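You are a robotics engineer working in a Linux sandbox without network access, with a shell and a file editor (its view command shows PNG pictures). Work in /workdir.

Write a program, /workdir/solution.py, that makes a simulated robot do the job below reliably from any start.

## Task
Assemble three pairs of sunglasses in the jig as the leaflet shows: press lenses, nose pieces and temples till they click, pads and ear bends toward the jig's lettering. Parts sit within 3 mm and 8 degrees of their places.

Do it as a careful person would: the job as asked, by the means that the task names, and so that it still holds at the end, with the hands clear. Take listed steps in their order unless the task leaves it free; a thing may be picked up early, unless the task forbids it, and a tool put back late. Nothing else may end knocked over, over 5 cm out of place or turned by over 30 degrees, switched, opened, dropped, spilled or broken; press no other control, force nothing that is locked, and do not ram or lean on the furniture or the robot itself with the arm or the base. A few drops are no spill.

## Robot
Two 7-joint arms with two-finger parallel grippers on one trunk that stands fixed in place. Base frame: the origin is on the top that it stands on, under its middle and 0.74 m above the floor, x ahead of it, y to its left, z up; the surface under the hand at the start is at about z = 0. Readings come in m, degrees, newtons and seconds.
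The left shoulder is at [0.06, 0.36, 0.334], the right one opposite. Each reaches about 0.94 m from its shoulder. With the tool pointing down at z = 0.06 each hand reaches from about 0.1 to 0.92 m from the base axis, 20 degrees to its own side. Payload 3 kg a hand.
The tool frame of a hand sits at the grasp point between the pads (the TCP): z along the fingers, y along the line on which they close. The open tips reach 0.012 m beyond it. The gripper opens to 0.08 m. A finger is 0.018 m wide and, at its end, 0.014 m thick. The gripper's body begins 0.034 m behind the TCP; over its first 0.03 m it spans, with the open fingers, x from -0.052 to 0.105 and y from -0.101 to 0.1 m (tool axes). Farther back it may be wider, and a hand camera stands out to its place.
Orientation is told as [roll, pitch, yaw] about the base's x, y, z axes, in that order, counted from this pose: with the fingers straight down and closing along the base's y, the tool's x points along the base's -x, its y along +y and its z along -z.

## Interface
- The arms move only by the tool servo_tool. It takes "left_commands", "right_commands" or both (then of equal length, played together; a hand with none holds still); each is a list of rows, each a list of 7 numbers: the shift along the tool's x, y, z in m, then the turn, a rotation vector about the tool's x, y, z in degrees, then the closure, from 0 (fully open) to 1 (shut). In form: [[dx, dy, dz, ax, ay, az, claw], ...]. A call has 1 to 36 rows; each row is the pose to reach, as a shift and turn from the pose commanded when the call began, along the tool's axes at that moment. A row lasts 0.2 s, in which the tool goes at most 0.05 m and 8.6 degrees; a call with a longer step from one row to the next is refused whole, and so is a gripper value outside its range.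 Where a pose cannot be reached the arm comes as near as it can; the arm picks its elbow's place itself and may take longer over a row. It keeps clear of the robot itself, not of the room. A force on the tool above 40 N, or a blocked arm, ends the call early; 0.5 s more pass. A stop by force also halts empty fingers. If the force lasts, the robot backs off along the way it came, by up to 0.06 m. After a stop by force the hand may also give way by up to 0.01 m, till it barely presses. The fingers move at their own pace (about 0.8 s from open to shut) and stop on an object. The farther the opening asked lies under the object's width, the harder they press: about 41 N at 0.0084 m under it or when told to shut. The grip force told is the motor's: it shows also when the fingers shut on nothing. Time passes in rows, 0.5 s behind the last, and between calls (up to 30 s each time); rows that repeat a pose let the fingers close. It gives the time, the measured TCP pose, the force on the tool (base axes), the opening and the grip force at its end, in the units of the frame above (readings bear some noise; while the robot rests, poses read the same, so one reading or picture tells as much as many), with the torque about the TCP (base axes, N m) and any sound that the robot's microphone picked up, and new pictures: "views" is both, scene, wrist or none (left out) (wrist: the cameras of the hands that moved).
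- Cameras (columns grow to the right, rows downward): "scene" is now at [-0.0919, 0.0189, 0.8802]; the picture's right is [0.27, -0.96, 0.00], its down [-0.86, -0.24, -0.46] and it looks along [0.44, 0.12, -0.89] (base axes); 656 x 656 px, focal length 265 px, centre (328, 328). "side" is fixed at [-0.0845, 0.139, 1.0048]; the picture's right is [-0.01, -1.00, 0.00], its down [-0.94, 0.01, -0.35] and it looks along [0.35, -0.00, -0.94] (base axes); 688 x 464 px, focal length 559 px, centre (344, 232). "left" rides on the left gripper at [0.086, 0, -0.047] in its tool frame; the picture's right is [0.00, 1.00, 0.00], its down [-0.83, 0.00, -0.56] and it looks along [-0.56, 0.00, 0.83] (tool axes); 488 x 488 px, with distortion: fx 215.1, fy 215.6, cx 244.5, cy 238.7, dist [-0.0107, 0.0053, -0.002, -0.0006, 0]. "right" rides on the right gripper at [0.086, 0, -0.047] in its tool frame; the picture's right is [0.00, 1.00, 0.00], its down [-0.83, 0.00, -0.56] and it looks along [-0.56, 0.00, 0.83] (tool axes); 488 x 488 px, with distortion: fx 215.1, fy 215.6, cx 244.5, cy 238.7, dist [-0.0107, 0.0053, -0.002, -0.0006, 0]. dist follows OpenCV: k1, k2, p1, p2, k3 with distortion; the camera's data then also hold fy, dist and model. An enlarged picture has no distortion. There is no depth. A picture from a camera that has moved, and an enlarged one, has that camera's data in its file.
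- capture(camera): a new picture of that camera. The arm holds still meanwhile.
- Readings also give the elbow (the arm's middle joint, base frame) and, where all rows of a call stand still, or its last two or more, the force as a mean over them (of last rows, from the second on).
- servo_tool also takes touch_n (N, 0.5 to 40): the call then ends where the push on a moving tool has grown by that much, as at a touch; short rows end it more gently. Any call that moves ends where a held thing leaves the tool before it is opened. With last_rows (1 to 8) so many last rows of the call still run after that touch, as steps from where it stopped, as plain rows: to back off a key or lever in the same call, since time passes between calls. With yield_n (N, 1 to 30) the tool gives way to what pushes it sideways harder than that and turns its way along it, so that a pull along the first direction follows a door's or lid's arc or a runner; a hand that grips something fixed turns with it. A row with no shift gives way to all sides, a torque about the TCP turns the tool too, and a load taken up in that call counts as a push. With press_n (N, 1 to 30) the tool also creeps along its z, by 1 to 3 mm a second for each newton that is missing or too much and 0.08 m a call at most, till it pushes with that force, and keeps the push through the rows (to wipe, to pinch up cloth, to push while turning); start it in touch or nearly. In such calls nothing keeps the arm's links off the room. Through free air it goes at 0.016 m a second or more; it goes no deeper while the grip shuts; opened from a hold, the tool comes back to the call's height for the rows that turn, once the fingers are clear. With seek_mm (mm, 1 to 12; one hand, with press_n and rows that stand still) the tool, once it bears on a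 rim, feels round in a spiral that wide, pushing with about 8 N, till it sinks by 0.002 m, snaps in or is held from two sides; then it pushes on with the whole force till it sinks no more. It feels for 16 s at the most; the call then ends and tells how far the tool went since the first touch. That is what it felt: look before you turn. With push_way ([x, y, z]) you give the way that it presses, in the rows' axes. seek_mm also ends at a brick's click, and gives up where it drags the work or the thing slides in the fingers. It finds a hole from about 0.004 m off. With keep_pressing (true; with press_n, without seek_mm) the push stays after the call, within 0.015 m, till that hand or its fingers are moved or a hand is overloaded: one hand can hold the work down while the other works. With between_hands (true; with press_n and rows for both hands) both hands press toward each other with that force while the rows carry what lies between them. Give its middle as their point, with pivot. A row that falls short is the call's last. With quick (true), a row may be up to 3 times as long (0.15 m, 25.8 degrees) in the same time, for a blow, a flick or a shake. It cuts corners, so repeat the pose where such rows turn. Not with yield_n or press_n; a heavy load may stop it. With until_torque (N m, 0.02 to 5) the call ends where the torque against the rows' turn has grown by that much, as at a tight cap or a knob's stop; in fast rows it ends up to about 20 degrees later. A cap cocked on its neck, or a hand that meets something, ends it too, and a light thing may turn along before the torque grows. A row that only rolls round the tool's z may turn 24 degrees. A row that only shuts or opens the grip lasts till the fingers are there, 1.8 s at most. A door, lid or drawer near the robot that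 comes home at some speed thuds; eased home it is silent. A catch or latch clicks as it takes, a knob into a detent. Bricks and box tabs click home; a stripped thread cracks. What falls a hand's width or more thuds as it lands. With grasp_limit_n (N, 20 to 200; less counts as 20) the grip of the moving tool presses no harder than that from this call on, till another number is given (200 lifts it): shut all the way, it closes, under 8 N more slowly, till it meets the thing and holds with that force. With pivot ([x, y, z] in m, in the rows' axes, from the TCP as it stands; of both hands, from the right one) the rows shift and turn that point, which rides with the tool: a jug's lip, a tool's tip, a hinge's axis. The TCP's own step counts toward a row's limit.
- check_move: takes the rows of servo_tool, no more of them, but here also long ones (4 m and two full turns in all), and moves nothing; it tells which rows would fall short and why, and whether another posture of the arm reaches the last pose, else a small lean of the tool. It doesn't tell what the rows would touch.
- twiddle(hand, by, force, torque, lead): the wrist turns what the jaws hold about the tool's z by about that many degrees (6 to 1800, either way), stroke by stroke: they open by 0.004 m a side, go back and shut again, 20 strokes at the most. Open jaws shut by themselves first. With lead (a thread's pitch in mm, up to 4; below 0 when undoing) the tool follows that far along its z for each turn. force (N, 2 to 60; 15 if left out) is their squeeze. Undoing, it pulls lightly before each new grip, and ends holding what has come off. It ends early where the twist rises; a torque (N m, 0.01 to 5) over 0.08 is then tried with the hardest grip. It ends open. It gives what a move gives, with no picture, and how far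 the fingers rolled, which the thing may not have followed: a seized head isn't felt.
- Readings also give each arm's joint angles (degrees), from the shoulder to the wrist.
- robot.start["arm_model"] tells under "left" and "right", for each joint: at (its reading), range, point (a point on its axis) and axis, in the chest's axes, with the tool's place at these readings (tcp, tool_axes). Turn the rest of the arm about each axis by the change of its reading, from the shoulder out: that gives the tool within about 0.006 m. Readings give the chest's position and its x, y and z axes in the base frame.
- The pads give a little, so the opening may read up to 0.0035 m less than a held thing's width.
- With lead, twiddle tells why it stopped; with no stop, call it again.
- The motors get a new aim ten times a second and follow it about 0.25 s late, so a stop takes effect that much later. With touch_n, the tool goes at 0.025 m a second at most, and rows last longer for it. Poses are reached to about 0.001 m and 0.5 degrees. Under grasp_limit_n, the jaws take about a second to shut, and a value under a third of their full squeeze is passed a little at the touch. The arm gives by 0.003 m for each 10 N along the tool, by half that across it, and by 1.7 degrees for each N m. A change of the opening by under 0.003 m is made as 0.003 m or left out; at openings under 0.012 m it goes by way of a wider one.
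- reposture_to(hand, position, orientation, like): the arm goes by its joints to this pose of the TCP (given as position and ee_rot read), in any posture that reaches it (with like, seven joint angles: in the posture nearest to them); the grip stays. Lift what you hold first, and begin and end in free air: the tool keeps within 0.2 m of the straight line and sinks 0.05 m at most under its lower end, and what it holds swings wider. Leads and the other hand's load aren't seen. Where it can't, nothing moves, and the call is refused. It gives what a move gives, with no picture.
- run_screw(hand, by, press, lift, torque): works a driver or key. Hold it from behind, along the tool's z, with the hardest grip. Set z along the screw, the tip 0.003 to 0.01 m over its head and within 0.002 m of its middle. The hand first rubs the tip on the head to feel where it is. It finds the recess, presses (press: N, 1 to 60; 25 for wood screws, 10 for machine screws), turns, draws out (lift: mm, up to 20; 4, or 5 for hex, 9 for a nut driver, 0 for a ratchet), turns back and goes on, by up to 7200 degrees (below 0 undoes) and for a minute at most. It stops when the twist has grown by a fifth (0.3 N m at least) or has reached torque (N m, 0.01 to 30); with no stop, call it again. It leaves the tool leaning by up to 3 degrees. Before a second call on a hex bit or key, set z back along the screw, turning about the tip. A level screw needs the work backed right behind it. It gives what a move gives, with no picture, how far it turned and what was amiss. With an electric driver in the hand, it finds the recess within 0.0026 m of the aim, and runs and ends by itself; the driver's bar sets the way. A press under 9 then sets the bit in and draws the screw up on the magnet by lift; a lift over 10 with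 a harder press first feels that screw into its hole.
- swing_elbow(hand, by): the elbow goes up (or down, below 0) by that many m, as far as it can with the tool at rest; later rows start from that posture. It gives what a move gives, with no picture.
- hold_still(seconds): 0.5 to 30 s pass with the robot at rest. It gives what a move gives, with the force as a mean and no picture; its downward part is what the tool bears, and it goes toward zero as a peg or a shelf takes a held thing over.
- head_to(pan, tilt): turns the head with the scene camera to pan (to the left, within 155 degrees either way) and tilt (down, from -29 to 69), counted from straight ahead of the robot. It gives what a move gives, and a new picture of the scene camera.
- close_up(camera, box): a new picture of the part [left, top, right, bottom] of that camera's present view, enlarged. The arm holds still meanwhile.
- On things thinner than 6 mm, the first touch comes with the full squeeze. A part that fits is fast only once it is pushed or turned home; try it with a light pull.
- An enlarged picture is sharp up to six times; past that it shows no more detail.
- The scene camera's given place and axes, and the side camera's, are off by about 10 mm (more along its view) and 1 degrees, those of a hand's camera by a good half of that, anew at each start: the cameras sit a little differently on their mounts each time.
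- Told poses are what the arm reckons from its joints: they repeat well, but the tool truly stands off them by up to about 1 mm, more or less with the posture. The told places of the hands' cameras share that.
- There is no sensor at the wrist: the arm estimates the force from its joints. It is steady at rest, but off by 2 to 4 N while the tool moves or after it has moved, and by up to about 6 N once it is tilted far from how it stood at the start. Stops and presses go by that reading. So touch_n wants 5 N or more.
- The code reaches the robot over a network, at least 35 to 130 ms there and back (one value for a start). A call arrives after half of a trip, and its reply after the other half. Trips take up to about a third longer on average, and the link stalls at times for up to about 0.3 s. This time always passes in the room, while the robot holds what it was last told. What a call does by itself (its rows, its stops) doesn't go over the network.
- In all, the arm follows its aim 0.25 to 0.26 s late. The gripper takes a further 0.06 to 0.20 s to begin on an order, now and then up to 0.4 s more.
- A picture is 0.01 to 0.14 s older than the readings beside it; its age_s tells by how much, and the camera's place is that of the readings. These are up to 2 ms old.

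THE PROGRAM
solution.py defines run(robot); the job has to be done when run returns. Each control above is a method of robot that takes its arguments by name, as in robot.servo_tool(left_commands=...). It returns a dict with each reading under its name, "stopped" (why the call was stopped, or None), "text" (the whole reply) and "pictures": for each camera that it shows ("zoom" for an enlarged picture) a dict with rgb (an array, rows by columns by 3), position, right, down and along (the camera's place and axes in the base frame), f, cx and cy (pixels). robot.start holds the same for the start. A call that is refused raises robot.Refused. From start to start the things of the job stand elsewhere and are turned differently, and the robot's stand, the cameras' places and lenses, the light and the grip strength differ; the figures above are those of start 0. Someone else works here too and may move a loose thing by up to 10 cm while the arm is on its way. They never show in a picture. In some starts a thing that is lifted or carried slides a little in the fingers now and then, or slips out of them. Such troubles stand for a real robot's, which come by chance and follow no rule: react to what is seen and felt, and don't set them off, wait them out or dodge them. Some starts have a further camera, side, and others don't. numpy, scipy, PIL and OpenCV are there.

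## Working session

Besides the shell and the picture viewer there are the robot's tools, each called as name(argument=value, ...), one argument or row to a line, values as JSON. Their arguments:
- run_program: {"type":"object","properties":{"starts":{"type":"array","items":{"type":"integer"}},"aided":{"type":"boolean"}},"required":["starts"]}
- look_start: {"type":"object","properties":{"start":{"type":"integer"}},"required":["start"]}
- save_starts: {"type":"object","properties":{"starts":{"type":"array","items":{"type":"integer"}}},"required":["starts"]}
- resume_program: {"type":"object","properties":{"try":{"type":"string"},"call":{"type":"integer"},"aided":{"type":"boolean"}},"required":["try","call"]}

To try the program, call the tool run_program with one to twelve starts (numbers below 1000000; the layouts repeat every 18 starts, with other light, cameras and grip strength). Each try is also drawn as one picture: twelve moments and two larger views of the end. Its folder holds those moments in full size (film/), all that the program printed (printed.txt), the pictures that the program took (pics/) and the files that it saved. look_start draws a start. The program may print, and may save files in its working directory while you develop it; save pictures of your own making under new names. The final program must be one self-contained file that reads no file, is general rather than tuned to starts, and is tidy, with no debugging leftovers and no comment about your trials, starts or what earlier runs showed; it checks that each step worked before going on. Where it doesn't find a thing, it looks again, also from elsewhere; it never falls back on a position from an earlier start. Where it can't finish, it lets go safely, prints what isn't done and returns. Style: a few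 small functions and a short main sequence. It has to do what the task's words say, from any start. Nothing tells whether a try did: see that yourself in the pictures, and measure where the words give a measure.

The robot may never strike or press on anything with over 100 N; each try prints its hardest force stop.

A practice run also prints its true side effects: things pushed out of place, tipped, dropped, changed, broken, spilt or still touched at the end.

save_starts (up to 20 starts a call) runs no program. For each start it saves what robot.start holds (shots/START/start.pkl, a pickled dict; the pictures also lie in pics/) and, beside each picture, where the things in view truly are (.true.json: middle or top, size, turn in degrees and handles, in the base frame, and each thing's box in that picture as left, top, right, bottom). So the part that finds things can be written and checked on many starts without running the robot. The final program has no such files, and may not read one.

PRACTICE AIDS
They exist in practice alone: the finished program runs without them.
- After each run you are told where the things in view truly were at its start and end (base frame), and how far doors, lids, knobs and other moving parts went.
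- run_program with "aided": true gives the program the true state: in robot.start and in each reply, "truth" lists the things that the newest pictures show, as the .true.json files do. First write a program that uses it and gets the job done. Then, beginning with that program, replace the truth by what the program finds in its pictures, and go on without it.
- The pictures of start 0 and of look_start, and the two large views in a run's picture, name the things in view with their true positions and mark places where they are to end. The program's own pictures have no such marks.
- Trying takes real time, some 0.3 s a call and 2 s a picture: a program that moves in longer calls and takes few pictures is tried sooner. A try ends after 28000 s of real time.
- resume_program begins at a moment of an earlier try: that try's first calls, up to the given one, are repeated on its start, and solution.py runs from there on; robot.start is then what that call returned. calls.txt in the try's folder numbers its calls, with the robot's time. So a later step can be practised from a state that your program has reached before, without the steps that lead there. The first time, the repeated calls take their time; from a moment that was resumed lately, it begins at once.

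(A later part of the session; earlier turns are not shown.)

run_program(
  starts=[18,19,20,23,24,26,27,29,31,33,34,35],
  aided=true,
)

```text
start 18: the program ran to its end; ended at 296 s after 190 calls; force stops 0; side effects: none; picture: runs/022_start18/film.png
truly, at the start (base frame, m): black sunglass front middle [0.489, 0.165, 0.011], turned 92.0 degrees; red sunglass front middle [0.39, 0.154, 0.022], turned -84.0 degrees; cream sunglass front middle [0.385, -0.006, 0.019], turned -36.0 degrees; square green lens middle [0.292, -0.149, 0.024], turned -89.0 degrees; black click-in temple middle [0.385, 0.373, 0.078], turned 180.0 degrees; square green lens middle [0.293, -0.212, 0.024], turned -90.0 degrees; black click-in temple middle [0.345, 0.373, 0.078], turned 180.0 degrees; nose piece middle [0.151, 0.03, 0.005], turned -77.0 degrees; round brown lens middle [0.437, -0.14, 0.024], turned -90.0 degrees; red click-in temple middle [0.305, 0.373, 0.078], turned 180.0 degrees; round brown lens middle [0.429, -0.205, 0.024], turned -87.0 degrees; red click-in temple middle [0.265, 0.373, 0.078], turned 180.0 degrees; nose piece middle [0.192, 0.089, 0.005], turned 111.0 degrees; oval blue lens middle [0.365, -0.14, 0.024], turned -90.0 degrees; cream click-in temple middle [0.465, 0.373, 0.078], turned 180.0 degrees; oval blue lens middle [0.364, -0.225, 0.023], turned -93.0 degrees
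truly, at the end (base frame, m): black sunglass front middle [0.489, 0.165, 0.011], turned 92.0 degrees; red sunglass front middle [0.39, 0.154, 0.022], turned -84.0 degrees; cream sunglass front middle [0.385, -0.006, 0.019], turned -36.0 degrees; square green lens middle [0.292, -0.149, 0.024], turned -89.0 degrees; black click-in temple middle [0.385, 0.373, 0.078], turned 180.0 degrees; square green lens middle [0.293, -0.212, 0.024], turned -90.0 degrees; black click-in temple middle [0.345, 0.373, 0.078], turned 180.0 degrees; nose piece middle [0.151, 0.03, 0.005], turned -77.0 degrees; round brown lens middle [0.437, -0.14, 0.024], turned -90.0 degrees; red click-in temple middle [0.305, 0.373, 0.078], turned 180.0 degrees; round brown lens middle [0.429, -0.205, 0.024], turned -87.0 degrees; red click-in temple middle [0.265, 0.373, 0.078], turned 180.0 degrees; nose piece middle [0.192, 0.089, 0.005], turned 111.0 degrees; oval blue lens middle [0.365, -0.14, 0.024], turned -90.0 degrees; cream click-in temple middle [0.465, 0.373, 0.078], turned 180.0 degrees; oval blue lens middle [0.364, -0.225, 0.023], turned -93.0 degrees

start 19: the program ran to its end; ended at 356 s after 225 calls; force stops 0; side effects: none; picture: runs/022_start19/film.png
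truly, at the start (base frame, m): black sunglass front middle [0.397, 0.026, 0.022], turned -68.0 degrees; red sunglass front middle [0.205, 0.12, 0.006], turned 100.0 degrees; cream sunglass front middle [0.226, 0.375, 0.009], turned -94.0 degrees; square green lens middle [0.301, -0.147, 0.024], turned -92.0 degrees; black click-in temple middle [0.385, 0.373, 0.078], turned 180.0 degrees; square green lens middle [0.292, -0.225, 0.023], turned -88.0 degrees; black click-in temple middle [0.345, 0.373, 0.078], turned 180.0 degrees; nose piece middle [0.199, -0.21, 0.005], turned -112.0 degrees; round brown lens middle [0.437, -0.14, 0.024], turned -90.0 degrees; red click-in temple middle [0.305, 0.373, 0.078], turned 180.0 degrees; round brown lens middle [0.427, -0.208, 0.024], turned -97.0 degrees; red click-in temple middle [0.265, 0.373, 0.078], turned 180.0 degrees; nose piece middle [0.499, -0.336, 0.005], turned 30.0 degrees; oval blue lens middle [0.365, -0.14, 0.024], turned -90.0 degrees; cream click-in temple middle [0.465, 0.373, 0.078], turned 180.0 degrees; oval blue lens middle [0.363, -0.21, 0.024], turned -83.0 degrees
truly, at the end (base frame, m): black sunglass front middle [0.397, 0.026, 0.022], turned -68.0 degrees; red sunglass front middle [0.205, 0.12, 0.006], turned 100.0 degrees; cream sunglass front middle [0.226, 0.375, 0.009], turned -94.0 degrees; square green lens middle [0.301, -0.147, 0.024], turned -92.0 degrees; black click-in temple middle [0.385, 0.373, 0.078], turned 180.0 degrees; square green lens middle [0.292, -0.225, 0.023], turned -88.0 degrees; black click-in temple middle [0.345, 0.373, 0.078], turned 180.0 degrees; nose piece middle [0.199, -0.21, 0.005], turned -112.0 degrees; round brown lens middle [0.437, -0.14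, 0.024], turned -90.0 degrees; red click-in temple middle [0.305, 0.373, 0.078], turned 180.0 degrees; round brown lens middle [0.427, -0.208, 0.024], turned -97.0 degrees; red click-in temple middle [0.265, 0.373, 0.078], turned 180.0 degrees; nose piece middle [0.499, -0.336, 0.005], turned 30.0 degrees; oval blue lens middle [0.365, -0.14, 0.024], turned -90.0 degrees; cream click-in temple middle [0.465, 0.373, 0.078], turned 180.0 degrees; oval blue lens middle [0.363, -0.21, 0.024], turned -83.0 degrees

start 20: the program ran to its end; ended at 136 s after 79 calls; force stops 1, the hardest at 40 N; side effects: sun leaflet is still touched; picture: runs/022_start20/film.png
truly, at the start (base frame, m): black sunglass front middle [0.552, 0.309, 0.006], turned 143.0 degrees; red sunglass front middle [0.319, 0.097, 0.02], turned -82.0 degrees; cream sunglass front middle [0.436, 0.148, 0.024], turned -96.0 degrees; square green lens middle [0.298, -0.237, 0.024], turned -82.0 degrees; black click-in temple middle [0.385, 0.273, 0.078], turned 180.0 degrees; square green lens middle [0.293, -0.312, 0.024], turned -90.0 degrees; black click-in temple middle [0.345, 0.273, 0.078], turned 180.0 degrees; nose piece middle [0.3, -0.168, 0.013], turned -48.0 degrees; round brown lens middle [0.43, -0.247, 0.024], turned -84.0 degrees; red click-in temple middle [0.305, 0.273, 0.078], turned 180.0 degrees; round brown lens middle [0.434, -0.313, 0.024], turned -87.0 degrees; red click-in temple middle [0.265, 0.273, 0.078], turned 180.0 degrees; nose piece middle [0.281, -0.393, 0.014], turned 112.0 degrees; oval blue lens middle [0.365, -0.24, 0.024], turned -90.0 degrees; cream click-in temple middle [0.465, 0.273, 0.078], turned 180.0 degrees; oval blue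 lens middle [0.361, -0.314, 0.024], turned -90.0 degrees
truly, at the end (base frame, m): black sunglass front middle [0.552, 0.309, 0.006], turned 143.0 degrees; red sunglass front middle [0.319, 0.097, 0.02], turned -82.0 degrees; cream sunglass front middle [0.436, 0.148, 0.024], turned -96.0 degrees; square green lens middle [0.298, -0.237, 0.024], turned -82.0 degrees; black click-in temple middle [0.385, 0.273, 0.078], turned 180.0 degrees; square green lens middle [0.293, -0.312, 0.024], turned -90.0 degrees; black click-in temple middle [0.345, 0.273, 0.078], turned 180.0 degrees; nose piece middle [0.3, -0.168, 0.013], turned -48.0 degrees; round brown lens middle [0.43, -0.247, 0.024], turned -84.0 degrees; red click-in temple middle [0.305, 0.273, 0.078], turned 180.0 degrees; round brown lens middle [0.434, -0.313, 0.024], turned -87.0 degrees; red click-in temple middle [0.265, 0.273, 0.078], turned 180.0 degrees; nose piece middle [0.281, -0.393, 0.014], turned 112.0 degrees; oval blue lens middle [0.365, -0.24, 0.024], turned -90.0 degrees; cream click-in temple middle [0.465, 0.273, 0.078], turned 180.0 degrees; oval blue lens middle [0.361, -0.314, 0.024], turned -90.0 degrees
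t else 15, unlike=pictures))
                              ^^^^^^^^^^^^^^^^^^^^^^^^^^^^^^^^^^^^^^^^^^^^^
  File "solution.py", line 961, in look
    self.go(stop)
    ~~~~~~~^^^^^^
  File "solution.py", line 933, in go
    travel(stop, self.obstacles(stop.arm))
    ~~~~~~^^^^^^^^^^^^^^^^^^^^^^^^^^^^^^^^
  File "solution.py", line 893, in travel
    return arm.swing(stop.joints, stop.hover)
           ~~~~~~~~~^^^^^^^^^^^^^^^^^^^^^^^^^
  File "solution.py", line 751, in swing
    raise Mishap(f'the {self.name} arm was stopped on its way')
<run_path>.Mishap: the right arm was stopped on its way

start 23: the program ran to its end; ended at 161 s after 97 calls; force stops 0; side effects: none; picture: runs/022_start23/film.png
truly, at the start (base frame, m): black sunglass front middle [0.123, -0.06, 0.006], turned -93.0 degrees; red sunglass front middle [0.241, -0.028, 0.023], turned -153.0 degrees; cream sunglass front middle [0.364, 0.159, 0.024], turned -164.0 degrees; square green lens middle [0.24, -0.246, 0.024], turned -84.0 degrees; black click-in temple middle [0.335, 0.273, 0.078], turned -180.0 degrees; square green lens middle [0.238, -0.339, 0.016], turned -87.0 degrees; black click-in temple middle [0.295, 0.273, 0.078], turned -180.0 degrees; nose piece middle [0.275, -0.445, 0.005], turned 23.0 degrees; round brown lens middle [0.387, -0.24, 0.024], turned -90.0 degrees; red click-in temple middle [0.255, 0.273, 0.078], turned -180.0 degrees; round brown lens middle [0.387, -0.305, 0.024], turned -89.0 degrees; red click-in temple middle [0.215, 0.273, 0.078], turned -180.0 degrees; nose piece middle [0.359, -0.486, 0.005], turned -6.0 degrees; oval blue lens middle [0.314, -0.243, 0.024], turned -90.0 degrees; cream click-in temple middle [0.415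, 0.273, 0.078], turned -180.0 degrees; oval blue lens middle [0.315, -0.312, 0.024], turned -90.0 degrees
truly, at the end (base frame, m): black sunglass front middle [0.123, -0.06, 0.006], turned -93.0 degrees; red sunglass front middle [0.241, -0.028, 0.023], turned -153.0 degrees; cream sunglass front middle [0.364, 0.159, 0.024], turned -164.0 degrees; square green lens middle [0.24, -0.246, 0.024], turned -84.0 degrees; black click-in temple middle [0.335, 0.273, 0.078], turned -180.0 degrees; square green lens middle [0.238, -0.339, 0.016], turned -87.0 degrees; black click-in temple middle [0.295, 0.273, 0.078], turned -180.0 degrees; nose piece middle [0.275, -0.445, 0.005], turned 23.0 degrees; round brown lens middle [0.387, -0.24, 0.024], turned -90.0 degrees; red click-in temple middle [0.255, 0.273, 0.078], turned -180.0 degrees; round brown lens middle [0.387, -0.305, 0.024], turned -89.0 degrees; red click-in temple middle [0.215, 0.273, 0.078], turned -180.0 degrees; nose piece middle [0.359, -0.486, 0.005], turned -6.0 degrees; oval blue lens middle [0.314, -0.243, 0.024], turned -90.0 degrees; cream click-in temple middle [0.415, 0.273, 0.078], turned -180.0 degrees; oval blue lens middle [0.315, -0.312, 0.024], turned -90.0 degrees
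radius, part,
                    ~~~~~~~~~^^^^^^^^^^^^^^^^^^^^^^^^^^^^^^^^^^^^^^^^^^^^^^^^^^^^^^^^^^^^^^^
                              slant=45 if upright else 15, unlike=pictures))
                              ^^^^^^^^^^^^^^^^^^^^^^^^^^^^^^^^^^^^^^^^^^^^^
  File "solution.py", line 961, in look
    self.go(stop)
    ~~~~~~~^^^^^^
  File "solution.py", line 933, in go
    travel(stop, self.obstacles(stop.arm))
    ~~~~~~^^^^^^^^^^^^^^^^^^^^^^^^^^^^^^^^
  File "solution.py", line 896, in travel
    raise Mishap(f'the {arm.name} arm found no way')
<run_path>.Mishap: the left arm found no way

start 24: the program ran to its end; ended at 368 s after 229 calls; force stops 0; side effects: none; picture: runs/022_start24/film.png
truly, at the start (base frame, m): black sunglass front middle [0.165, 0.566, 0.006], turned -93.0 degrees; red sunglass front middle [0.359, 0.328, 0.024], turned -47.0 degrees; cream sunglass front middle [0.323, 0.147, 0.019], turned -33.0 degrees; square green lens middle [0.239, 0.015, 0.024], turned -86.0 degrees; black click-in temple middle [0.335, 0.523, 0.078], turned -180.0 degrees; square green lens middle [0.245, -0.053, 0.024], turned -92.0 degrees; black click-in temple middle [0.295, 0.523, 0.078], turned -180.0 degrees; nose piece middle [0.493, -0.152, 0.005], turned 148.0 degrees; round brown lens middle [0.387, 0.01, 0.024], turned -90.0 degrees; red click-in temple middle [0.255, 0.523, 0.078], turned -180.0 degrees; round brown lens middle [0.387, -0.062, 0.024], turned -90.0 degrees; red click-in temple middle [0.215, 0.523, 0.078], turned -180.0 degrees; nose piece middle [0.183, 0.141, 0.007], turned 66.0 degrees; oval blue lens middle [0.315, 0.01, 0.024], turned -90.0 degrees; cream click-in temple middle [0.415, 0.523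, 0.078], turned -180.0 degrees; oval blue lens middle [0.315, -0.062, 0.024], turned -90.0 degrees
truly, at the end (base frame, m): black sunglass front middle [0.165, 0.566, 0.006], turned -93.0 degrees; red sunglass front middle [0.359, 0.328, 0.024], turned -47.0 degrees; cream sunglass front middle [0.323, 0.147, 0.019], turned -33.0 degrees; square green lens middle [0.239, 0.015, 0.024], turned -86.0 degrees; black click-in temple middle [0.335, 0.523, 0.078], turned -180.0 degrees; square green lens middle [0.245, -0.053, 0.024], turned -92.0 degrees; black click-in temple middle [0.295, 0.523, 0.078], turned -180.0 degrees; nose piece middle [0.493, -0.152, 0.005], turned 148.0 degrees; round brown lens middle [0.387, 0.01, 0.024], turned -90.0 degrees; red click-in temple middle [0.255, 0.523, 0.078], turned -180.0 degrees; round brown lens middle [0.387, -0.062, 0.024], turned -90.0 degrees; red click-in temple middle [0.215, 0.523, 0.078], turned -180.0 degrees; nose piece middle [0.183, 0.141, 0.007], turned 66.0 degrees; oval blue lens middle [0.315, 0.01, 0.024], turned -90.0 degrees; cream click-in temple middle [0.415, 0.523, 0.078], turned -180.0 degrees; oval blue lens middle [0.315, -0.062, 0.024], turned -90.0 degrees

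start 26: the program ran to its end; ended at 329 s after 219 calls; force stops 0; side effects: none; picture: runs/022_start26/film.png
truly, at the start (base frame, m): black sunglass front middle [0.461, 0.12, 0.021], turned -121.0 degrees; red sunglass front middle [0.18, -0.2, 0.006], turned -82.0 degrees; cream sunglass front middle [0.374, -0.034, 0.023], turned -11.0 degrees; square green lens middle [0.293, -0.24, 0.024], turned -90.0 degrees; black click-in temple middle [0.385, 0.273, 0.078], turned 180.0 degrees; square green lens middle [0.293, -0.311, 0.024], turned -96.0 degrees; black click-in temple middle [0.345, 0.273, 0.078], turned 180.0 degrees; nose piece middle [0.499, -0.211, 0.005], turned -159.0 degrees; round brown lens middle [0.437, -0.24, 0.024], turned -90.0 degrees; red click-in temple middle [0.305, 0.273, 0.078], turned 180.0 degrees; round brown lens middle [0.432, -0.312, 0.024], turned -89.0 degrees; red click-in temple middle [0.265, 0.273, 0.078], turned 180.0 degrees; nose piece middle [0.432, -0.102, 0.018], turned -170.0 degrees; oval blue lens middle [0.365, -0.24, 0.024], turned -90.0 degrees; cream click-in temple middle [0.465, 0.273, 0.078], turned 180.0 degrees; oval blue lens middle [0.362, -0.357, 0.013], turned -96.0 degrees
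truly, at the end (base frame, m): black sunglass front middle [0.461, 0.12, 0.021], turned -121.0 degrees; red sunglass front middle [0.18, -0.2, 0.006], turned -82.0 degrees; cream sunglass front middle [0.374, -0.034, 0.023], turned -11.0 degrees; square green lens middle [0.293, -0.24, 0.024], turned -90.0 degrees; black click-in temple middle [0.385, 0.273, 0.078], turned 180.0 degrees; square green lens middle [0.293, -0.311, 0.024], turned -96.0 degrees; black click-in temple middle [0.345, 0.273, 0.078], turned 180.0 degrees; nose piece middle [0.499, -0.211, 0.005], turned -159.0 degrees; round brown lens middle [0.437, -0.24, 0.024], turned -90.0 degrees; red click-in temple middle [0.305, 0.273, 0.078], turned 180.0 degrees; round brown lens middle [0.432, -0.312, 0.024], turned -89.0 degrees; red click-in temple middle [0.265, 0.273, 0.078], turned 180.0 degrees; nose piece middle [0.432, -0.102, 0.018], turned -170.0 degrees; oval blue lens middle [0.365, -0.24, 0.024], turned -90.0 degrees; cream click-in temple middle [0.465, 0.273, 0.078], turned 180.0 degrees; oval blue lens middle [0.362, -0.357, 0.013], turned -96.0 degrees

start 27: the program ran to its end; ended at 202 s after 121 calls; force stops 0; side effects: none; picture: runs/022_start27/film.png
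truly, at the start (base frame, m): black sunglass front middle [0.146, -0.106, 0.006], turned 58.0 degrees; red sunglass front middle [0.199, 0.149, 0.015], turned -113.0 degrees; cream sunglass front middle [0.342, 0.013, 0.022], turned 123.0 degrees; square green lens middle [0.249, -0.237, 0.024], turned -88.0 degrees; black click-in temple middle [0.335, 0.273, 0.078], turned -180.0 degrees; square green lens middle [0.241, -0.329, 0.02], turned -89.0 degrees; black click-in temple middle [0.295, 0.273, 0.078], turned -180.0 degrees; nose piece middle [0.265, -0.171, 0.013], turned 45.0 degrees; round brown lens middle [0.378, -0.246, 0.024], turned -98.0 degrees; red click-in temple middle [0.255, 0.273, 0.078], turned -180.0 degrees; round brown lens middle [0.387, -0.312, 0.024], turned -90.0 degrees; red click-in temple middle [0.215, 0.273, 0.078], turned -180.0 degrees; nose piece middle [0.438, -0.214, 0.005], turned 70.0 degrees; oval blue lens middle [0.311, -0.247, 0.024], turned -90.0 degrees; cream click-in temple middle [0.415, 0.273, 0.078], turned -180.0 degrees; oval blue lens middle [0.313, -0.321, 0.024], turned -87.0 degrees
truly, at the end (base frame, m): black sunglass front middle [0.146, -0.106, 0.006], turned 58.0 degrees; red sunglass front middle [0.199, 0.149, 0.015], turned -113.0 degrees; cream sunglass front middle [0.342, 0.013, 0.022], turned 123.0 degrees; square green lens middle [0.249, -0.237, 0.024], turned -88.0 degrees; black click-in temple middle [0.335, 0.273, 0.078], turned -180.0 degrees; square green lens middle [0.241, -0.329, 0.02], turned -89.0 degrees; black click-in temple middle [0.295, 0.273, 0.078], turned -180.0 degrees; nose piece middle [0.265, -0.171, 0.013], turned 45.0 degrees; round brown lens middle [0.378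, -0.246, 0.024], turned -98.0 degrees; red click-in temple middle [0.255, 0.273, 0.078], turned -180.0 degrees; round brown lens middle [0.387, -0.312, 0.024], turned -90.0 degrees; red click-in temple middle [0.215, 0.273, 0.078], turned -180.0 degrees; nose piece middle [0.438, -0.214, 0.005], turned 70.0 degrees; oval blue lens middle [0.311, -0.247, 0.024], turned -90.0 degrees; cream click-in temple middle [0.415, 0.273, 0.078], turned -180.0 degrees; oval blue lens middle [0.313, -0.321, 0.024], turned -87.0 degrees
n g
    r = f(*a, **k)
  File "solution.py", line 1048, in search
    picture = self.look(spot, 165, 380)
  File "solution.py", line 961, in look
    self.go(stop)
    ~~~~~~~^^^^^^
  File "solution.py", line 933, in go
    travel(stop, self.obstacles(stop.arm))
    ~~~~~~^^^^^^^^^^^^^^^^^^^^^^^^^^^^^^^^
  File "solution.py", line 893, in travel
    return arm.swing(stop.joints, stop.hover)
           ~~~~~~~~~^^^^^^^^^^^^^^^^^^^^^^^^^
  File "solution.py", line 751, in swing
    raise Mishap(f'the {self.name} arm was stopped on its way')
<run_path>.Mishap: the left arm was stopped on its way

start 29: the program ran to its end; ended at 300 s after 182 calls; force stops 0; side effects: none; picture: runs/022_start29/film.png
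truly, at the start (base frame, m): black sunglass front middle [0.431, 0.078, 0.012], turned -180.0 degrees; red sunglass front middle [0.215, 0.016, 0.013], turned -163.0 degrees; cream sunglass front middle [0.245, 0.176, 0.011], turned 67.0 degrees; square green lens middle [0.293, -0.19, 0.024], turned -90.0 degrees; black click-in temple middle [0.385, 0.323, 0.078], turned -180.0 degrees; square green lens middle [0.299, -0.269, 0.024], turned -85.0 degrees; black click-in temple middle [0.345, 0.323, 0.078], turned -180.0 degrees; nose piece middle [0.404, -0.11, 0.013], turned -73.0 degrees; round brown lens middle [0.428, -0.192, 0.024], turned -90.0 degrees; red click-in temple middle [0.305, 0.323, 0.078], turned -180.0 degrees; round brown lens middle [0.438, -0.268, 0.024], turned -88.0 degrees; red click-in temple middle [0.265, 0.323, 0.078], turned -180.0 degrees; nose piece middle [0.285, -0.425, 0.005], turned 70.0 degrees; oval blue lens middle [0.365, -0.19, 0.024], turned -90.0 degrees; cream click-in temple middle [0.465, 0.323, 0.078], turned -180.0 degrees; oval blue lens middle [0.355, -0.27, 0.022], turned -77.0 degrees
truly, at the end (base frame, m): black sunglass front middle [0.431, 0.078, 0.012], turned -180.0 degrees; red sunglass front middle [0.215, 0.016, 0.013], turned -163.0 degrees; cream sunglass front middle [0.245, 0.176, 0.011], turned 67.0 degrees; square green lens middle [0.293, -0.19, 0.024], turned -90.0 degrees; black click-in temple middle [0.385, 0.323, 0.078], turned -180.0 degrees; square green lens middle [0.299, -0.269, 0.024], turned -85.0 degrees; black click-in temple middle [0.345, 0.323, 0.078], turned -180.0 degrees; nose piece middle [0.404, -0.11, 0.013], turned -73.0 degrees; round brown lens middle [0.428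, -0.192, 0.024], turned -90.0 degrees; red click-in temple middle [0.305, 0.323, 0.078], turned -180.0 degrees; round brown lens middle [0.438, -0.268, 0.024], turned -88.0 degrees; red click-in temple middle [0.265, 0.323, 0.078], turned -180.0 degrees; nose piece middle [0.285, -0.425, 0.005], turned 70.0 degrees; oval blue lens middle [0.365, -0.19, 0.024], turned -90.0 degrees; cream click-in temple middle [0.465, 0.323, 0.078], turned -180.0 degrees; oval blue lens middle [0.355, -0.27, 0.022], turned -77.0 degrees

                        ~~~~~~~~~~~~^^
  File "solution.py", line 1064, in prepare
    self.search()
    ~~~~~~~~~~~^^
  File "solution.py", line 1368, in g
    r = f(*a, **k)
  File "solution.py", line 1048, in search
    picture = self.look(spot, 165, 380)
  File "solution.py", line 961, in look
    self.go(stop)
    ~~~~~~~^^^^^^
  File "solution.py", line 933, in go
    travel(stop, self.obstacles(stop.arm))
    ~~~~~~^^^^^^^^^^^^^^^^^^^^^^^^^^^^^^^^
  File "solution.py", line 896, in travel
    raise Mishap(f'the {arm.name} arm found no way')
<run_path>.Mishap: the left arm found no way

start 31: the program ran to its end; ended at 239 s after 154 calls; force stops 0; side effects: none; picture: runs/022_start31/film.png
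truly, at the start (base frame, m): black sunglass front middle [0.169, 0.586, 0.006], turned -131.0 degrees; red sunglass front middle [0.203, 0.203, 0.011], turned -25.0 degrees; cream sunglass front middle [0.362, 0.198, 0.023], turned -118.0 degrees; square green lens middle [0.293, 0.06, 0.024], turned -90.0 degrees; black click-in temple middle [0.385, 0.573, 0.078], turned 180.0 degrees; square green lens middle [0.292, -0.039, 0.018], turned -92.0 degrees; black click-in temple middle [0.345, 0.573, 0.078], turned 180.0 degrees; nose piece middle [0.275, 0.166, 0.017], turned -64.0 degrees; round brown lens middle [0.437, 0.06, 0.024], turned -90.0 degrees; red click-in temple middle [0.305, 0.573, 0.078], turned 180.0 degrees; round brown lens middle [0.43, -0.013, 0.024], turned -88.0 degrees; red click-in temple middle [0.265, 0.573, 0.078], turned 180.0 degrees; nose piece middle [0.202, 0.016, 0.005], turned -15.0 degrees; oval blue lens middle [0.368, 0.053, 0.024], turned -86.0 degrees; cream click-in temple middle [0.465, 0.573, 0.078], turned 180.0 degrees; oval blue lens middle [0.366, -0.018, 0.024], turned -82.0 degrees
truly, at the end (base frame, m): black sunglass front middle [0.169, 0.586, 0.006], turned -131.0 degrees; red sunglass front middle [0.203, 0.203, 0.011], turned -25.0 degrees; cream sunglass front middle [0.362, 0.198, 0.023], turned -118.0 degrees; square green lens middle [0.293, 0.06, 0.024], turned -90.0 degrees; black click-in temple middle [0.385, 0.573, 0.078], turned 180.0 degrees; square green lens middle [0.292, -0.039, 0.018], turned -92.0 degrees; black click-in temple middle [0.345, 0.573, 0.078], turned 180.0 degrees; nose piece middle [0.275, 0.166, 0.017], turned -64.0 degrees; round brown lens middle [0.437, 0.06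, 0.024], turned -90.0 degrees; red click-in temple middle [0.305, 0.573, 0.078], turned 180.0 degrees; round brown lens middle [0.43, -0.013, 0.024], turned -88.0 degrees; red click-in temple middle [0.265, 0.573, 0.078], turned 180.0 degrees; nose piece middle [0.202, 0.016, 0.005], turned -15.0 degrees; oval blue lens middle [0.368, 0.053, 0.024], turned -86.0 degrees; cream click-in temple middle [0.465, 0.573, 0.078], turned 180.0 degrees; oval blue lens middle [0.366, -0.018, 0.024], turned -82.0 degrees

                        ~~~~~~~~~~~~^^
  File "solution.py", line 1064, in prepare
    self.search()
    ~~~~~~~~~~~^^
  File "solution.py", line 1368, in g
    r = f(*a, **k)
  File "solution.py", line 1048, in search
    picture = self.look(spot, 165, 380)
  File "solution.py", line 961, in look
    self.go(stop)
    ~~~~~~~^^^^^^
  File "solution.py", line 933, in go
    travel(stop, self.obstacles(stop.arm))
    ~~~~~~^^^^^^^^^^^^^^^^^^^^^^^^^^^^^^^^
  File "solution.py", line 896, in travel
    raise Mishap(f'the {arm.name} arm found no way')
<run_path>.Mishap: the left arm found no way

start 33: the program ran to its end; ended at 377 s after 228 calls; force stops 0; side effects: none; picture: runs/022_start33/film.png
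truly, at the start (base frame, m): black sunglass front middle [0.277, 0.151, 0.019], turned 145.0 degrees; red sunglass front middle [0.369, 0.305, 0.024], turned 117.0 degrees; cream sunglass front middle [0.221, 0.301, 0.006], turned 98.0 degrees; square green lens middle [0.291, -0.036, 0.024], turned -86.0 degrees; black click-in temple middle [0.385, 0.473, 0.078], turned -180.0 degrees; square green lens middle [0.289, -0.145, 0.017], turned -92.0 degrees; black click-in temple middle [0.345, 0.473, 0.078], turned -180.0 degrees; nose piece middle [0.506, 0.026, 0.005], turned 99.0 degrees; round brown lens middle [0.428, -0.045, 0.024], turned -93.0 degrees; red click-in temple middle [0.305, 0.473, 0.078], turned -180.0 degrees; round brown lens middle [0.43, -0.114, 0.024], turned -87.0 degrees; red click-in temple middle [0.265, 0.473, 0.078], turned -180.0 degrees; nose piece middle [0.228, -0.257, 0.005], turned -175.0 degrees; oval blue lens middle [0.369, -0.036, 0.024], turned -92.0 degrees; cream click-in temple middle [0.465, 0.473, 0.078], turned -180.0 degrees; oval blue lens middle [0.366, -0.116, 0.024], turned -92.0 degrees
truly, at the end (base frame, m): black sunglass front middle [0.277, 0.151, 0.019], turned 145.0 degrees; red sunglass front middle [0.369, 0.305, 0.024], turned 117.0 degrees; cream sunglass front middle [0.221, 0.301, 0.006], turned 98.0 degrees; square green lens middle [0.291, -0.036, 0.024], turned -86.0 degrees; black click-in temple middle [0.385, 0.473, 0.078], turned -180.0 degrees; square green lens middle [0.289, -0.145, 0.017], turned -92.0 degrees; black click-in temple middle [0.345, 0.473, 0.078], turned -180.0 degrees; nose piece middle [0.506, 0.026, 0.005], turned 99.0 degrees; round brown lens middle [0.428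, -0.045, 0.024], turned -93.0 degrees; red click-in temple middle [0.305, 0.473, 0.078], turned -180.0 degrees; round brown lens middle [0.43, -0.114, 0.024], turned -87.0 degrees; red click-in temple middle [0.265, 0.473, 0.078], turned -180.0 degrees; nose piece middle [0.228, -0.257, 0.005], turned -175.0 degrees; oval blue lens middle [0.369, -0.036, 0.024], turned -92.0 degrees; cream click-in temple middle [0.465, 0.473, 0.078], turned -180.0 degrees; oval blue lens middle [0.366, -0.116, 0.024], turned -92.0 degrees

start 34: the program ran to its end; ended at 242 s after 145 calls; force stops 1, the hardest at 40 N; side effects: sun leaflet is still touched; picture: runs/022_start34/film.png
truly, at the start (base frame, m): black sunglass front middle [0.332, -0.044, 0.022], turned 141.0 degrees; red sunglass front middle [0.43, 0.212, 0.024], turned -161.0 degrees; cream sunglass front middle [0.476, 0.063, 0.017], turned -53.0 degrees; square green lens middle [0.293, -0.19, 0.024], turned -90.0 degrees; black click-in temple middle [0.385, 0.323, 0.078], turned 180.0 degrees; square green lens middle [0.289, -0.267, 0.024], turned -87.0 degrees; black click-in temple middle [0.345, 0.323, 0.078], turned 180.0 degrees; nose piece middle [0.265, -0.344, 0.011], turned -91.0 degrees; round brown lens middle [0.428, -0.186, 0.024], turned -85.0 degrees; red click-in temple middle [0.305, 0.323, 0.078], turned 180.0 degrees; round brown lens middle [0.437, -0.262, 0.024], turned -90.0 degrees; red click-in temple middle [0.265, 0.323, 0.078], turned 180.0 degrees; nose piece middle [0.569, -0.283, 0.005], turned -135.0 degrees; oval blue lens middle [0.365, -0.19, 0.024], turned -90.0 degrees; cream click-in temple middle [0.465, 0.323, 0.078], turned 180.0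 degrees; oval blue lens middle [0.374, -0.253, 0.023], turned -75.0 degrees
truly, at the end (base frame, m): black sunglass front middle [0.332, -0.044, 0.022], turned 141.0 degrees; red sunglass front middle [0.43, 0.212, 0.024], turned -161.0 degrees; cream sunglass front middle [0.476, 0.063, 0.017], turned -53.0 degrees; square green lens middle [0.293, -0.19, 0.024], turned -90.0 degrees; black click-in temple middle [0.385, 0.323, 0.078], turned 180.0 degrees; square green lens middle [0.289, -0.267, 0.024], turned -87.0 degrees; black click-in temple middle [0.345, 0.323, 0.078], turned 180.0 degrees; nose piece middle [0.265, -0.344, 0.011], turned -91.0 degrees; round brown lens middle [0.428, -0.186, 0.024], turned -85.0 degrees; red click-in temple middle [0.305, 0.323, 0.078], turned 180.0 degrees; round brown lens middle [0.437, -0.262, 0.024], turned -90.0 degrees; red click-in temple middle [0.265, 0.323, 0.078], turned 180.0 degrees; nose piece middle [0.569, -0.283, 0.005], turned -135.0 degrees; oval blue lens middle [0.365, -0.19, 0.024], turned -90.0 degrees; cream click-in temple middle [0.465, 0.323, 0.078], turned 180.0 degrees; oval blue lens middle [0.374, -0.253, 0.023], turned -75.0 degrees
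t else 15, unlike=pictures))
                              ^^^^^^^^^^^^^^^^^^^^^^^^^^^^^^^^^^^^^^^^^^^^^
  File "solution.py", line 961, in look
    self.go(stop)
    ~~~~~~~^^^^^^
  File "solution.py", line 933, in go
    travel(stop, self.obstacles(stop.arm))
    ~~~~~~^^^^^^^^^^^^^^^^^^^^^^^^^^^^^^^^
  File "solution.py", line 893, in travel
    return arm.swing(stop.joints, stop.hover)
           ~~~~~~~~~^^^^^^^^^^^^^^^^^^^^^^^^^
  File "solution.py", line 751, in swing
    raise Mishap(f'the {self.name} arm was stopped on its way')
<run_path>.Mishap: the right arm was stopped on its way

start 35: the program ran to its end; ended at 356 s after 224 calls; force stops 0; side effects: none; picture: runs/022_start35/film.png
truly, at the start (base frame, m): black sunglass front middle [0.233, -0.089, 0.014], turned 3.0 degrees; red sunglass front middle [0.375, 0.114, 0.024], turned 160.0 degrees; cream sunglass front middle [0.273, 0.362, 0.006], turned -178.0 degrees; square green lens middle [0.293, -0.24, 0.024], turned -90.0 degrees; black click-in temple middle [0.385, 0.273, 0.078], turned -180.0 degrees; square green lens middle [0.291, -0.325, 0.023], turned -89.0 degrees; black click-in temple middle [0.345, 0.273, 0.078], turned -180.0 degrees; nose piece middle [0.362, -0.104, 0.018], turned 82.0 degrees; round brown lens middle [0.437, -0.24, 0.024], turned -90.0 degrees; red click-in temple middle [0.305, 0.273, 0.078], turned -180.0 degrees; round brown lens middle [0.43, -0.308, 0.024], turned -90.0 degrees; red click-in temple middle [0.265, 0.273, 0.078], turned -180.0 degrees; nose piece middle [0.507, -0.22, 0.005], turned -19.0 degrees; oval blue lens middle [0.362, -0.237, 0.024], turned -91.0 degrees; cream click-in temple middle [0.465,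 0.273, 0.078], turned -180.0 degrees; oval blue lens middle [0.364, -0.307, 0.024], turned -93.0 degrees
truly, at the end (base frame, m): black sunglass front middle [0.233, -0.089, 0.014], turned 3.0 degrees; red sunglass front middle [0.375, 0.114, 0.024], turned 160.0 degrees; cream sunglass front middle [0.273, 0.362, 0.006], turned -178.0 degrees; square green lens middle [0.293, -0.24, 0.024], turned -90.0 degrees; black click-in temple middle [0.385, 0.273, 0.078], turned -180.0 degrees; square green lens middle [0.291, -0.325, 0.023], turned -89.0 degrees; black click-in temple middle [0.345, 0.273, 0.078], turned -180.0 degrees; nose piece middle [0.362, -0.104, 0.018], turned 82.0 degrees; round brown lens middle [0.437, -0.24, 0.024], turned -90.0 degrees; red click-in temple middle [0.305, 0.273, 0.078], turned -180.0 degrees; round brown lens middle [0.43, -0.308, 0.024], turned -90.0 degrees; red click-in temple middle [0.265, 0.273, 0.078], turned -180.0 degrees; nose piece middle [0.496, -0.217, 0.005], turned 17.0 degrees; oval blue lens middle [0.362, -0.237, 0.024], turned -91.0 degrees; cream click-in temple middle [0.465, 0.273, 0.078], turned -180.0 degrees; oval blue lens middle [0.364, -0.307, 0.024], turned -93.0 degrees
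```

```bash
cd /workdir; grep -h 'SEARCHED\|RACK\|INSPECT.*\(False\|no \)\|Traceback\|REFUSED' -H runs/022_*/log.txt | cut -c10-210; tail -qn1 runs/022_*/log.txt | tr '\n' ';'
```

```text
start18/log.txt:  65   107   12 RACK [('red', 0.18), ('red', 0.2), ('bla', 0.32), ('bla', 0.32), ('cre', 0.33), ('cre', 0.3)]
start18/log.txt: 107   183   37 SEARCHED missing []
start18/log.txt: 177   283   49 INSPECT cream temple False
start19/log.txt:  57    88   11 RACK [('red', 0.2), ('red', 0.22), ('bla', 0.29), ('bla', 0.28), ('cre', 0.3), ('cre', 0.41)]
start19/log.txt: 128   207   42 SEARCHED missing []
start19/log.txt: 203   320   53 INSPECT black temple False
start19/log.txt: 210   329   53 INSPECT cream temple False
start19/log.txt: 215   336   54 INSPECT black temple False
start20/log.txt:  63   103   11 RACK [('red', 0.21), ('red', 0.28), ('bla', 0.22), ('bla', 0.24), ('cre', 0.41), ('cre', 0.5)]
start20/log.txt:  79   136   27 Traceback (most recent call last):
start23/log.txt:  70   113   12 RACK [('red', 0.18), ('red', 0.21), ('bla', 0.24), ('bla', 0.24), ('cre', 0.38), ('cre', 0.3)]
start23/log.txt:  85   142   25    REFUSED reposture_to it found no way there; nothing moved {'position': array([ 0.3, -0.3,  0.1]), 'like': array([  74.1,   47.4,   -0. ,   80. ,   -0. ,   52.6, -105.
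start23/log.txt:  87   148   25    REFUSED reposture_to it found no way there; nothing moved {'position': array([ 0.3, -0.3,  0.1]), 'like': array([  74.1,   47.4,   -0. ,   80. ,   -0. ,   52.6, -105.
start23/log.txt:  89   150   26    REFUSED reposture_to it found no way there; nothing moved {'position': array([ 0.3, -0.3,  0.1]), 'like': array([  74.1,   45.3,   -0. ,   80.2,   -0. ,   54.5, -105.
start23/log.txt:  92   154   26    REFUSED reposture_to it found no way there; nothing moved {'position': array([ 0.3, -0.3,  0.1]), 'like': array([  74.1,   44.7,   -0. ,   80. ,   -0. ,   55.3, -105.
start23/log.txt:  94   157   26    REFUSED reposture_to it found no way there; nothing moved {'position': array([ 0.3, -0.3,  0.1]), 'like': array([  74.1,   47.4,   -0. ,   80. ,   -0. ,   52.6, -105.
start23/log.txt:  97   161   26    REFUSED reposture_to it found no way there; nothing moved {'position': array([ 0.3, -0.3,  0.1]), 'like': array([  74.1,   47.4,   -0. ,   80. ,   -0. ,   52.6, -105.
start23/log.txt:  97   161   26 Traceback (most recent call last):
start24/log.txt:  76   125   13 RACK [('red', 0.21), ('red', 0.15), ('bla', 0.24), ('bla', 0.32), ('cre', 0.26), ('cre', 0.42)]
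start24/log.txt: 137   230   46 SEARCHED missing []
start24/log.txt: 208   341   57 INSPECT black temple False
start24/log.txt: 213   347   57 INSPECT cream temple False
start24/log.txt: 217   352   58 INSPECT cream temple False
start24/log.txt: 222   358   58 INSPECT black temple False
start26/log.txt:  67   111   12 RACK [('red', 0.25), ('red', 0.22), ('bla', 0.22), ('bla', 0.22), ('cre', 0.39), ('cre', 0.55)]
start26/log.txt: 130   205   40 SEARCHED missing []
start26/log.txt: 210   320   53 INSPECT cream temple False
start26/log.txt: 215   325   53 INSPECT black temple False
start26/log.txt: 219   329   53 INSPECT black temple False
start27/log.txt:  57    95   11 RACK [('red', 0.22), ('red', 0.25), ('bla', 0.27), ('bla', 0.29), ('cre', 0.46), ('cre', 0.5)]
start27/log.txt: 121   202   37 Traceback (most recent call last):
start29/log.txt:  58    92   11 RACK [('red', 0.27), ('red', 0.26), ('bla', 0.38), ('bla', 0.37), ('cre', 0.47), ('cre', 0.42)]
start29/log.txt: 182   300   57 Traceback (most recent call last):
start31/log.txt:  64   109   11 RACK [('red', 0.23), ('red', 0.2), ('bla', 0.23), ('bla', 0.18), ('cre', 0.33)]
start31/log.txt: 154   239   43 Traceback (most recent call last):
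start33/log.txt:  68   119   12 RACK [('red', 0.18), ('red', 0.18), ('bla', 0.35), ('bla', 0.33), ('cre', 0.32), ('cre', 0.36)]
start33/log.txt: 139   240   44 SEARCHED missing []
start33/log.txt: 178   301   51 INSPECT green lens False
start33/log.txt: 219   366   57 INSPECT black temple False
start33/log.txt: 228   376   58 INSPECT cream temple False
start34/log.txt:  60    97   11 RACK [('red', 0.26), ('red', 0.26), ('bla', 0.26), ('bla', 0.27), ('cre', 0.25), ('cre', 0.35)]
start34/log.txt: 145   242   47 Traceback (most recent call last):
start35/log.txt:  63   108   12 RACK [('red', 0.25), ('red', 0.24), ('bla', 0.26), ('bla', 0.19), ('cre', 0.48), ('cre', 0.47)]
start35/log.txt: 117   197   40 SEARCHED missing []
start35/log.txt: 190   314   51 INSPECT black temple False
start35/log.txt: 195   319   51 INSPECT cream temple False
start35/log.txt: 200   326   52 INSPECT cream temple False
start35/log.txt: 205   331   52 INSPECT black temple False
start35/log.txt: 213   345   53    REFUSED reposture_to it found no way there; nothing moved {'position': array([0.3, 0.4, 0.2]), 'like': array([  74.2,   45.8,    0. ,   69.8,   -0. ,   64.5, -105.8])
start35/log.txt: 215   348   53    REFUSED reposture_to it found no way there; nothing moved {'position': array([0.3, 0.4, 0.2]), 'like': array([  74.2,   45.8,    0. ,   69.8,   -0. ,   64.5, -105.8])
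start35/log.txt: 217   350   53    REFUSED reposture_to it found no way there; nothing moved {'position': array([0.3, 0.4, 0.2]), 'like': array([  74.2,   45.8,    0. ,   69.8,   -0. ,   64.5, -105.8])
start35/log.txt: 220   352   53    REFUSED reposture_to it found no way there; nothing moved {'position': array([0.3, 0.4, 0.2]), 'like': array([  74.2,   45.8,    0. ,   69.8,   -0. ,   64.5, -105.8])
start35/log.txt: 222   354   53    REFUSED reposture_to it found no way there; nothing moved {'position': array([0.3, 0.4, 0.2]), 'like': array([  74.2,   45.8,    0. ,   69.8,   -0. ,   64.5, -105.8])
start35/log.txt: 224   356   54    REFUSED reposture_to it found no way there; nothing moved {'position': array([0.3, 0.4, 0.2]), 'like': array([  74.2,   45.8,    0. ,   69.8,   -0. ,   64.5, -105.8])
start35/log.txt: 224   356   54 INSPECT cream front the right arm found no way
 190   296   50 END; 225   356   56 END;  79   136   27 END;  97   161   26 END; 229   368   59 END; 219   329   53 END; 121   202   37 END; 182   300   57 END; 154   239   43 END; 228   376   58 END; 145   242   47 END; 224   356   54 END;
```

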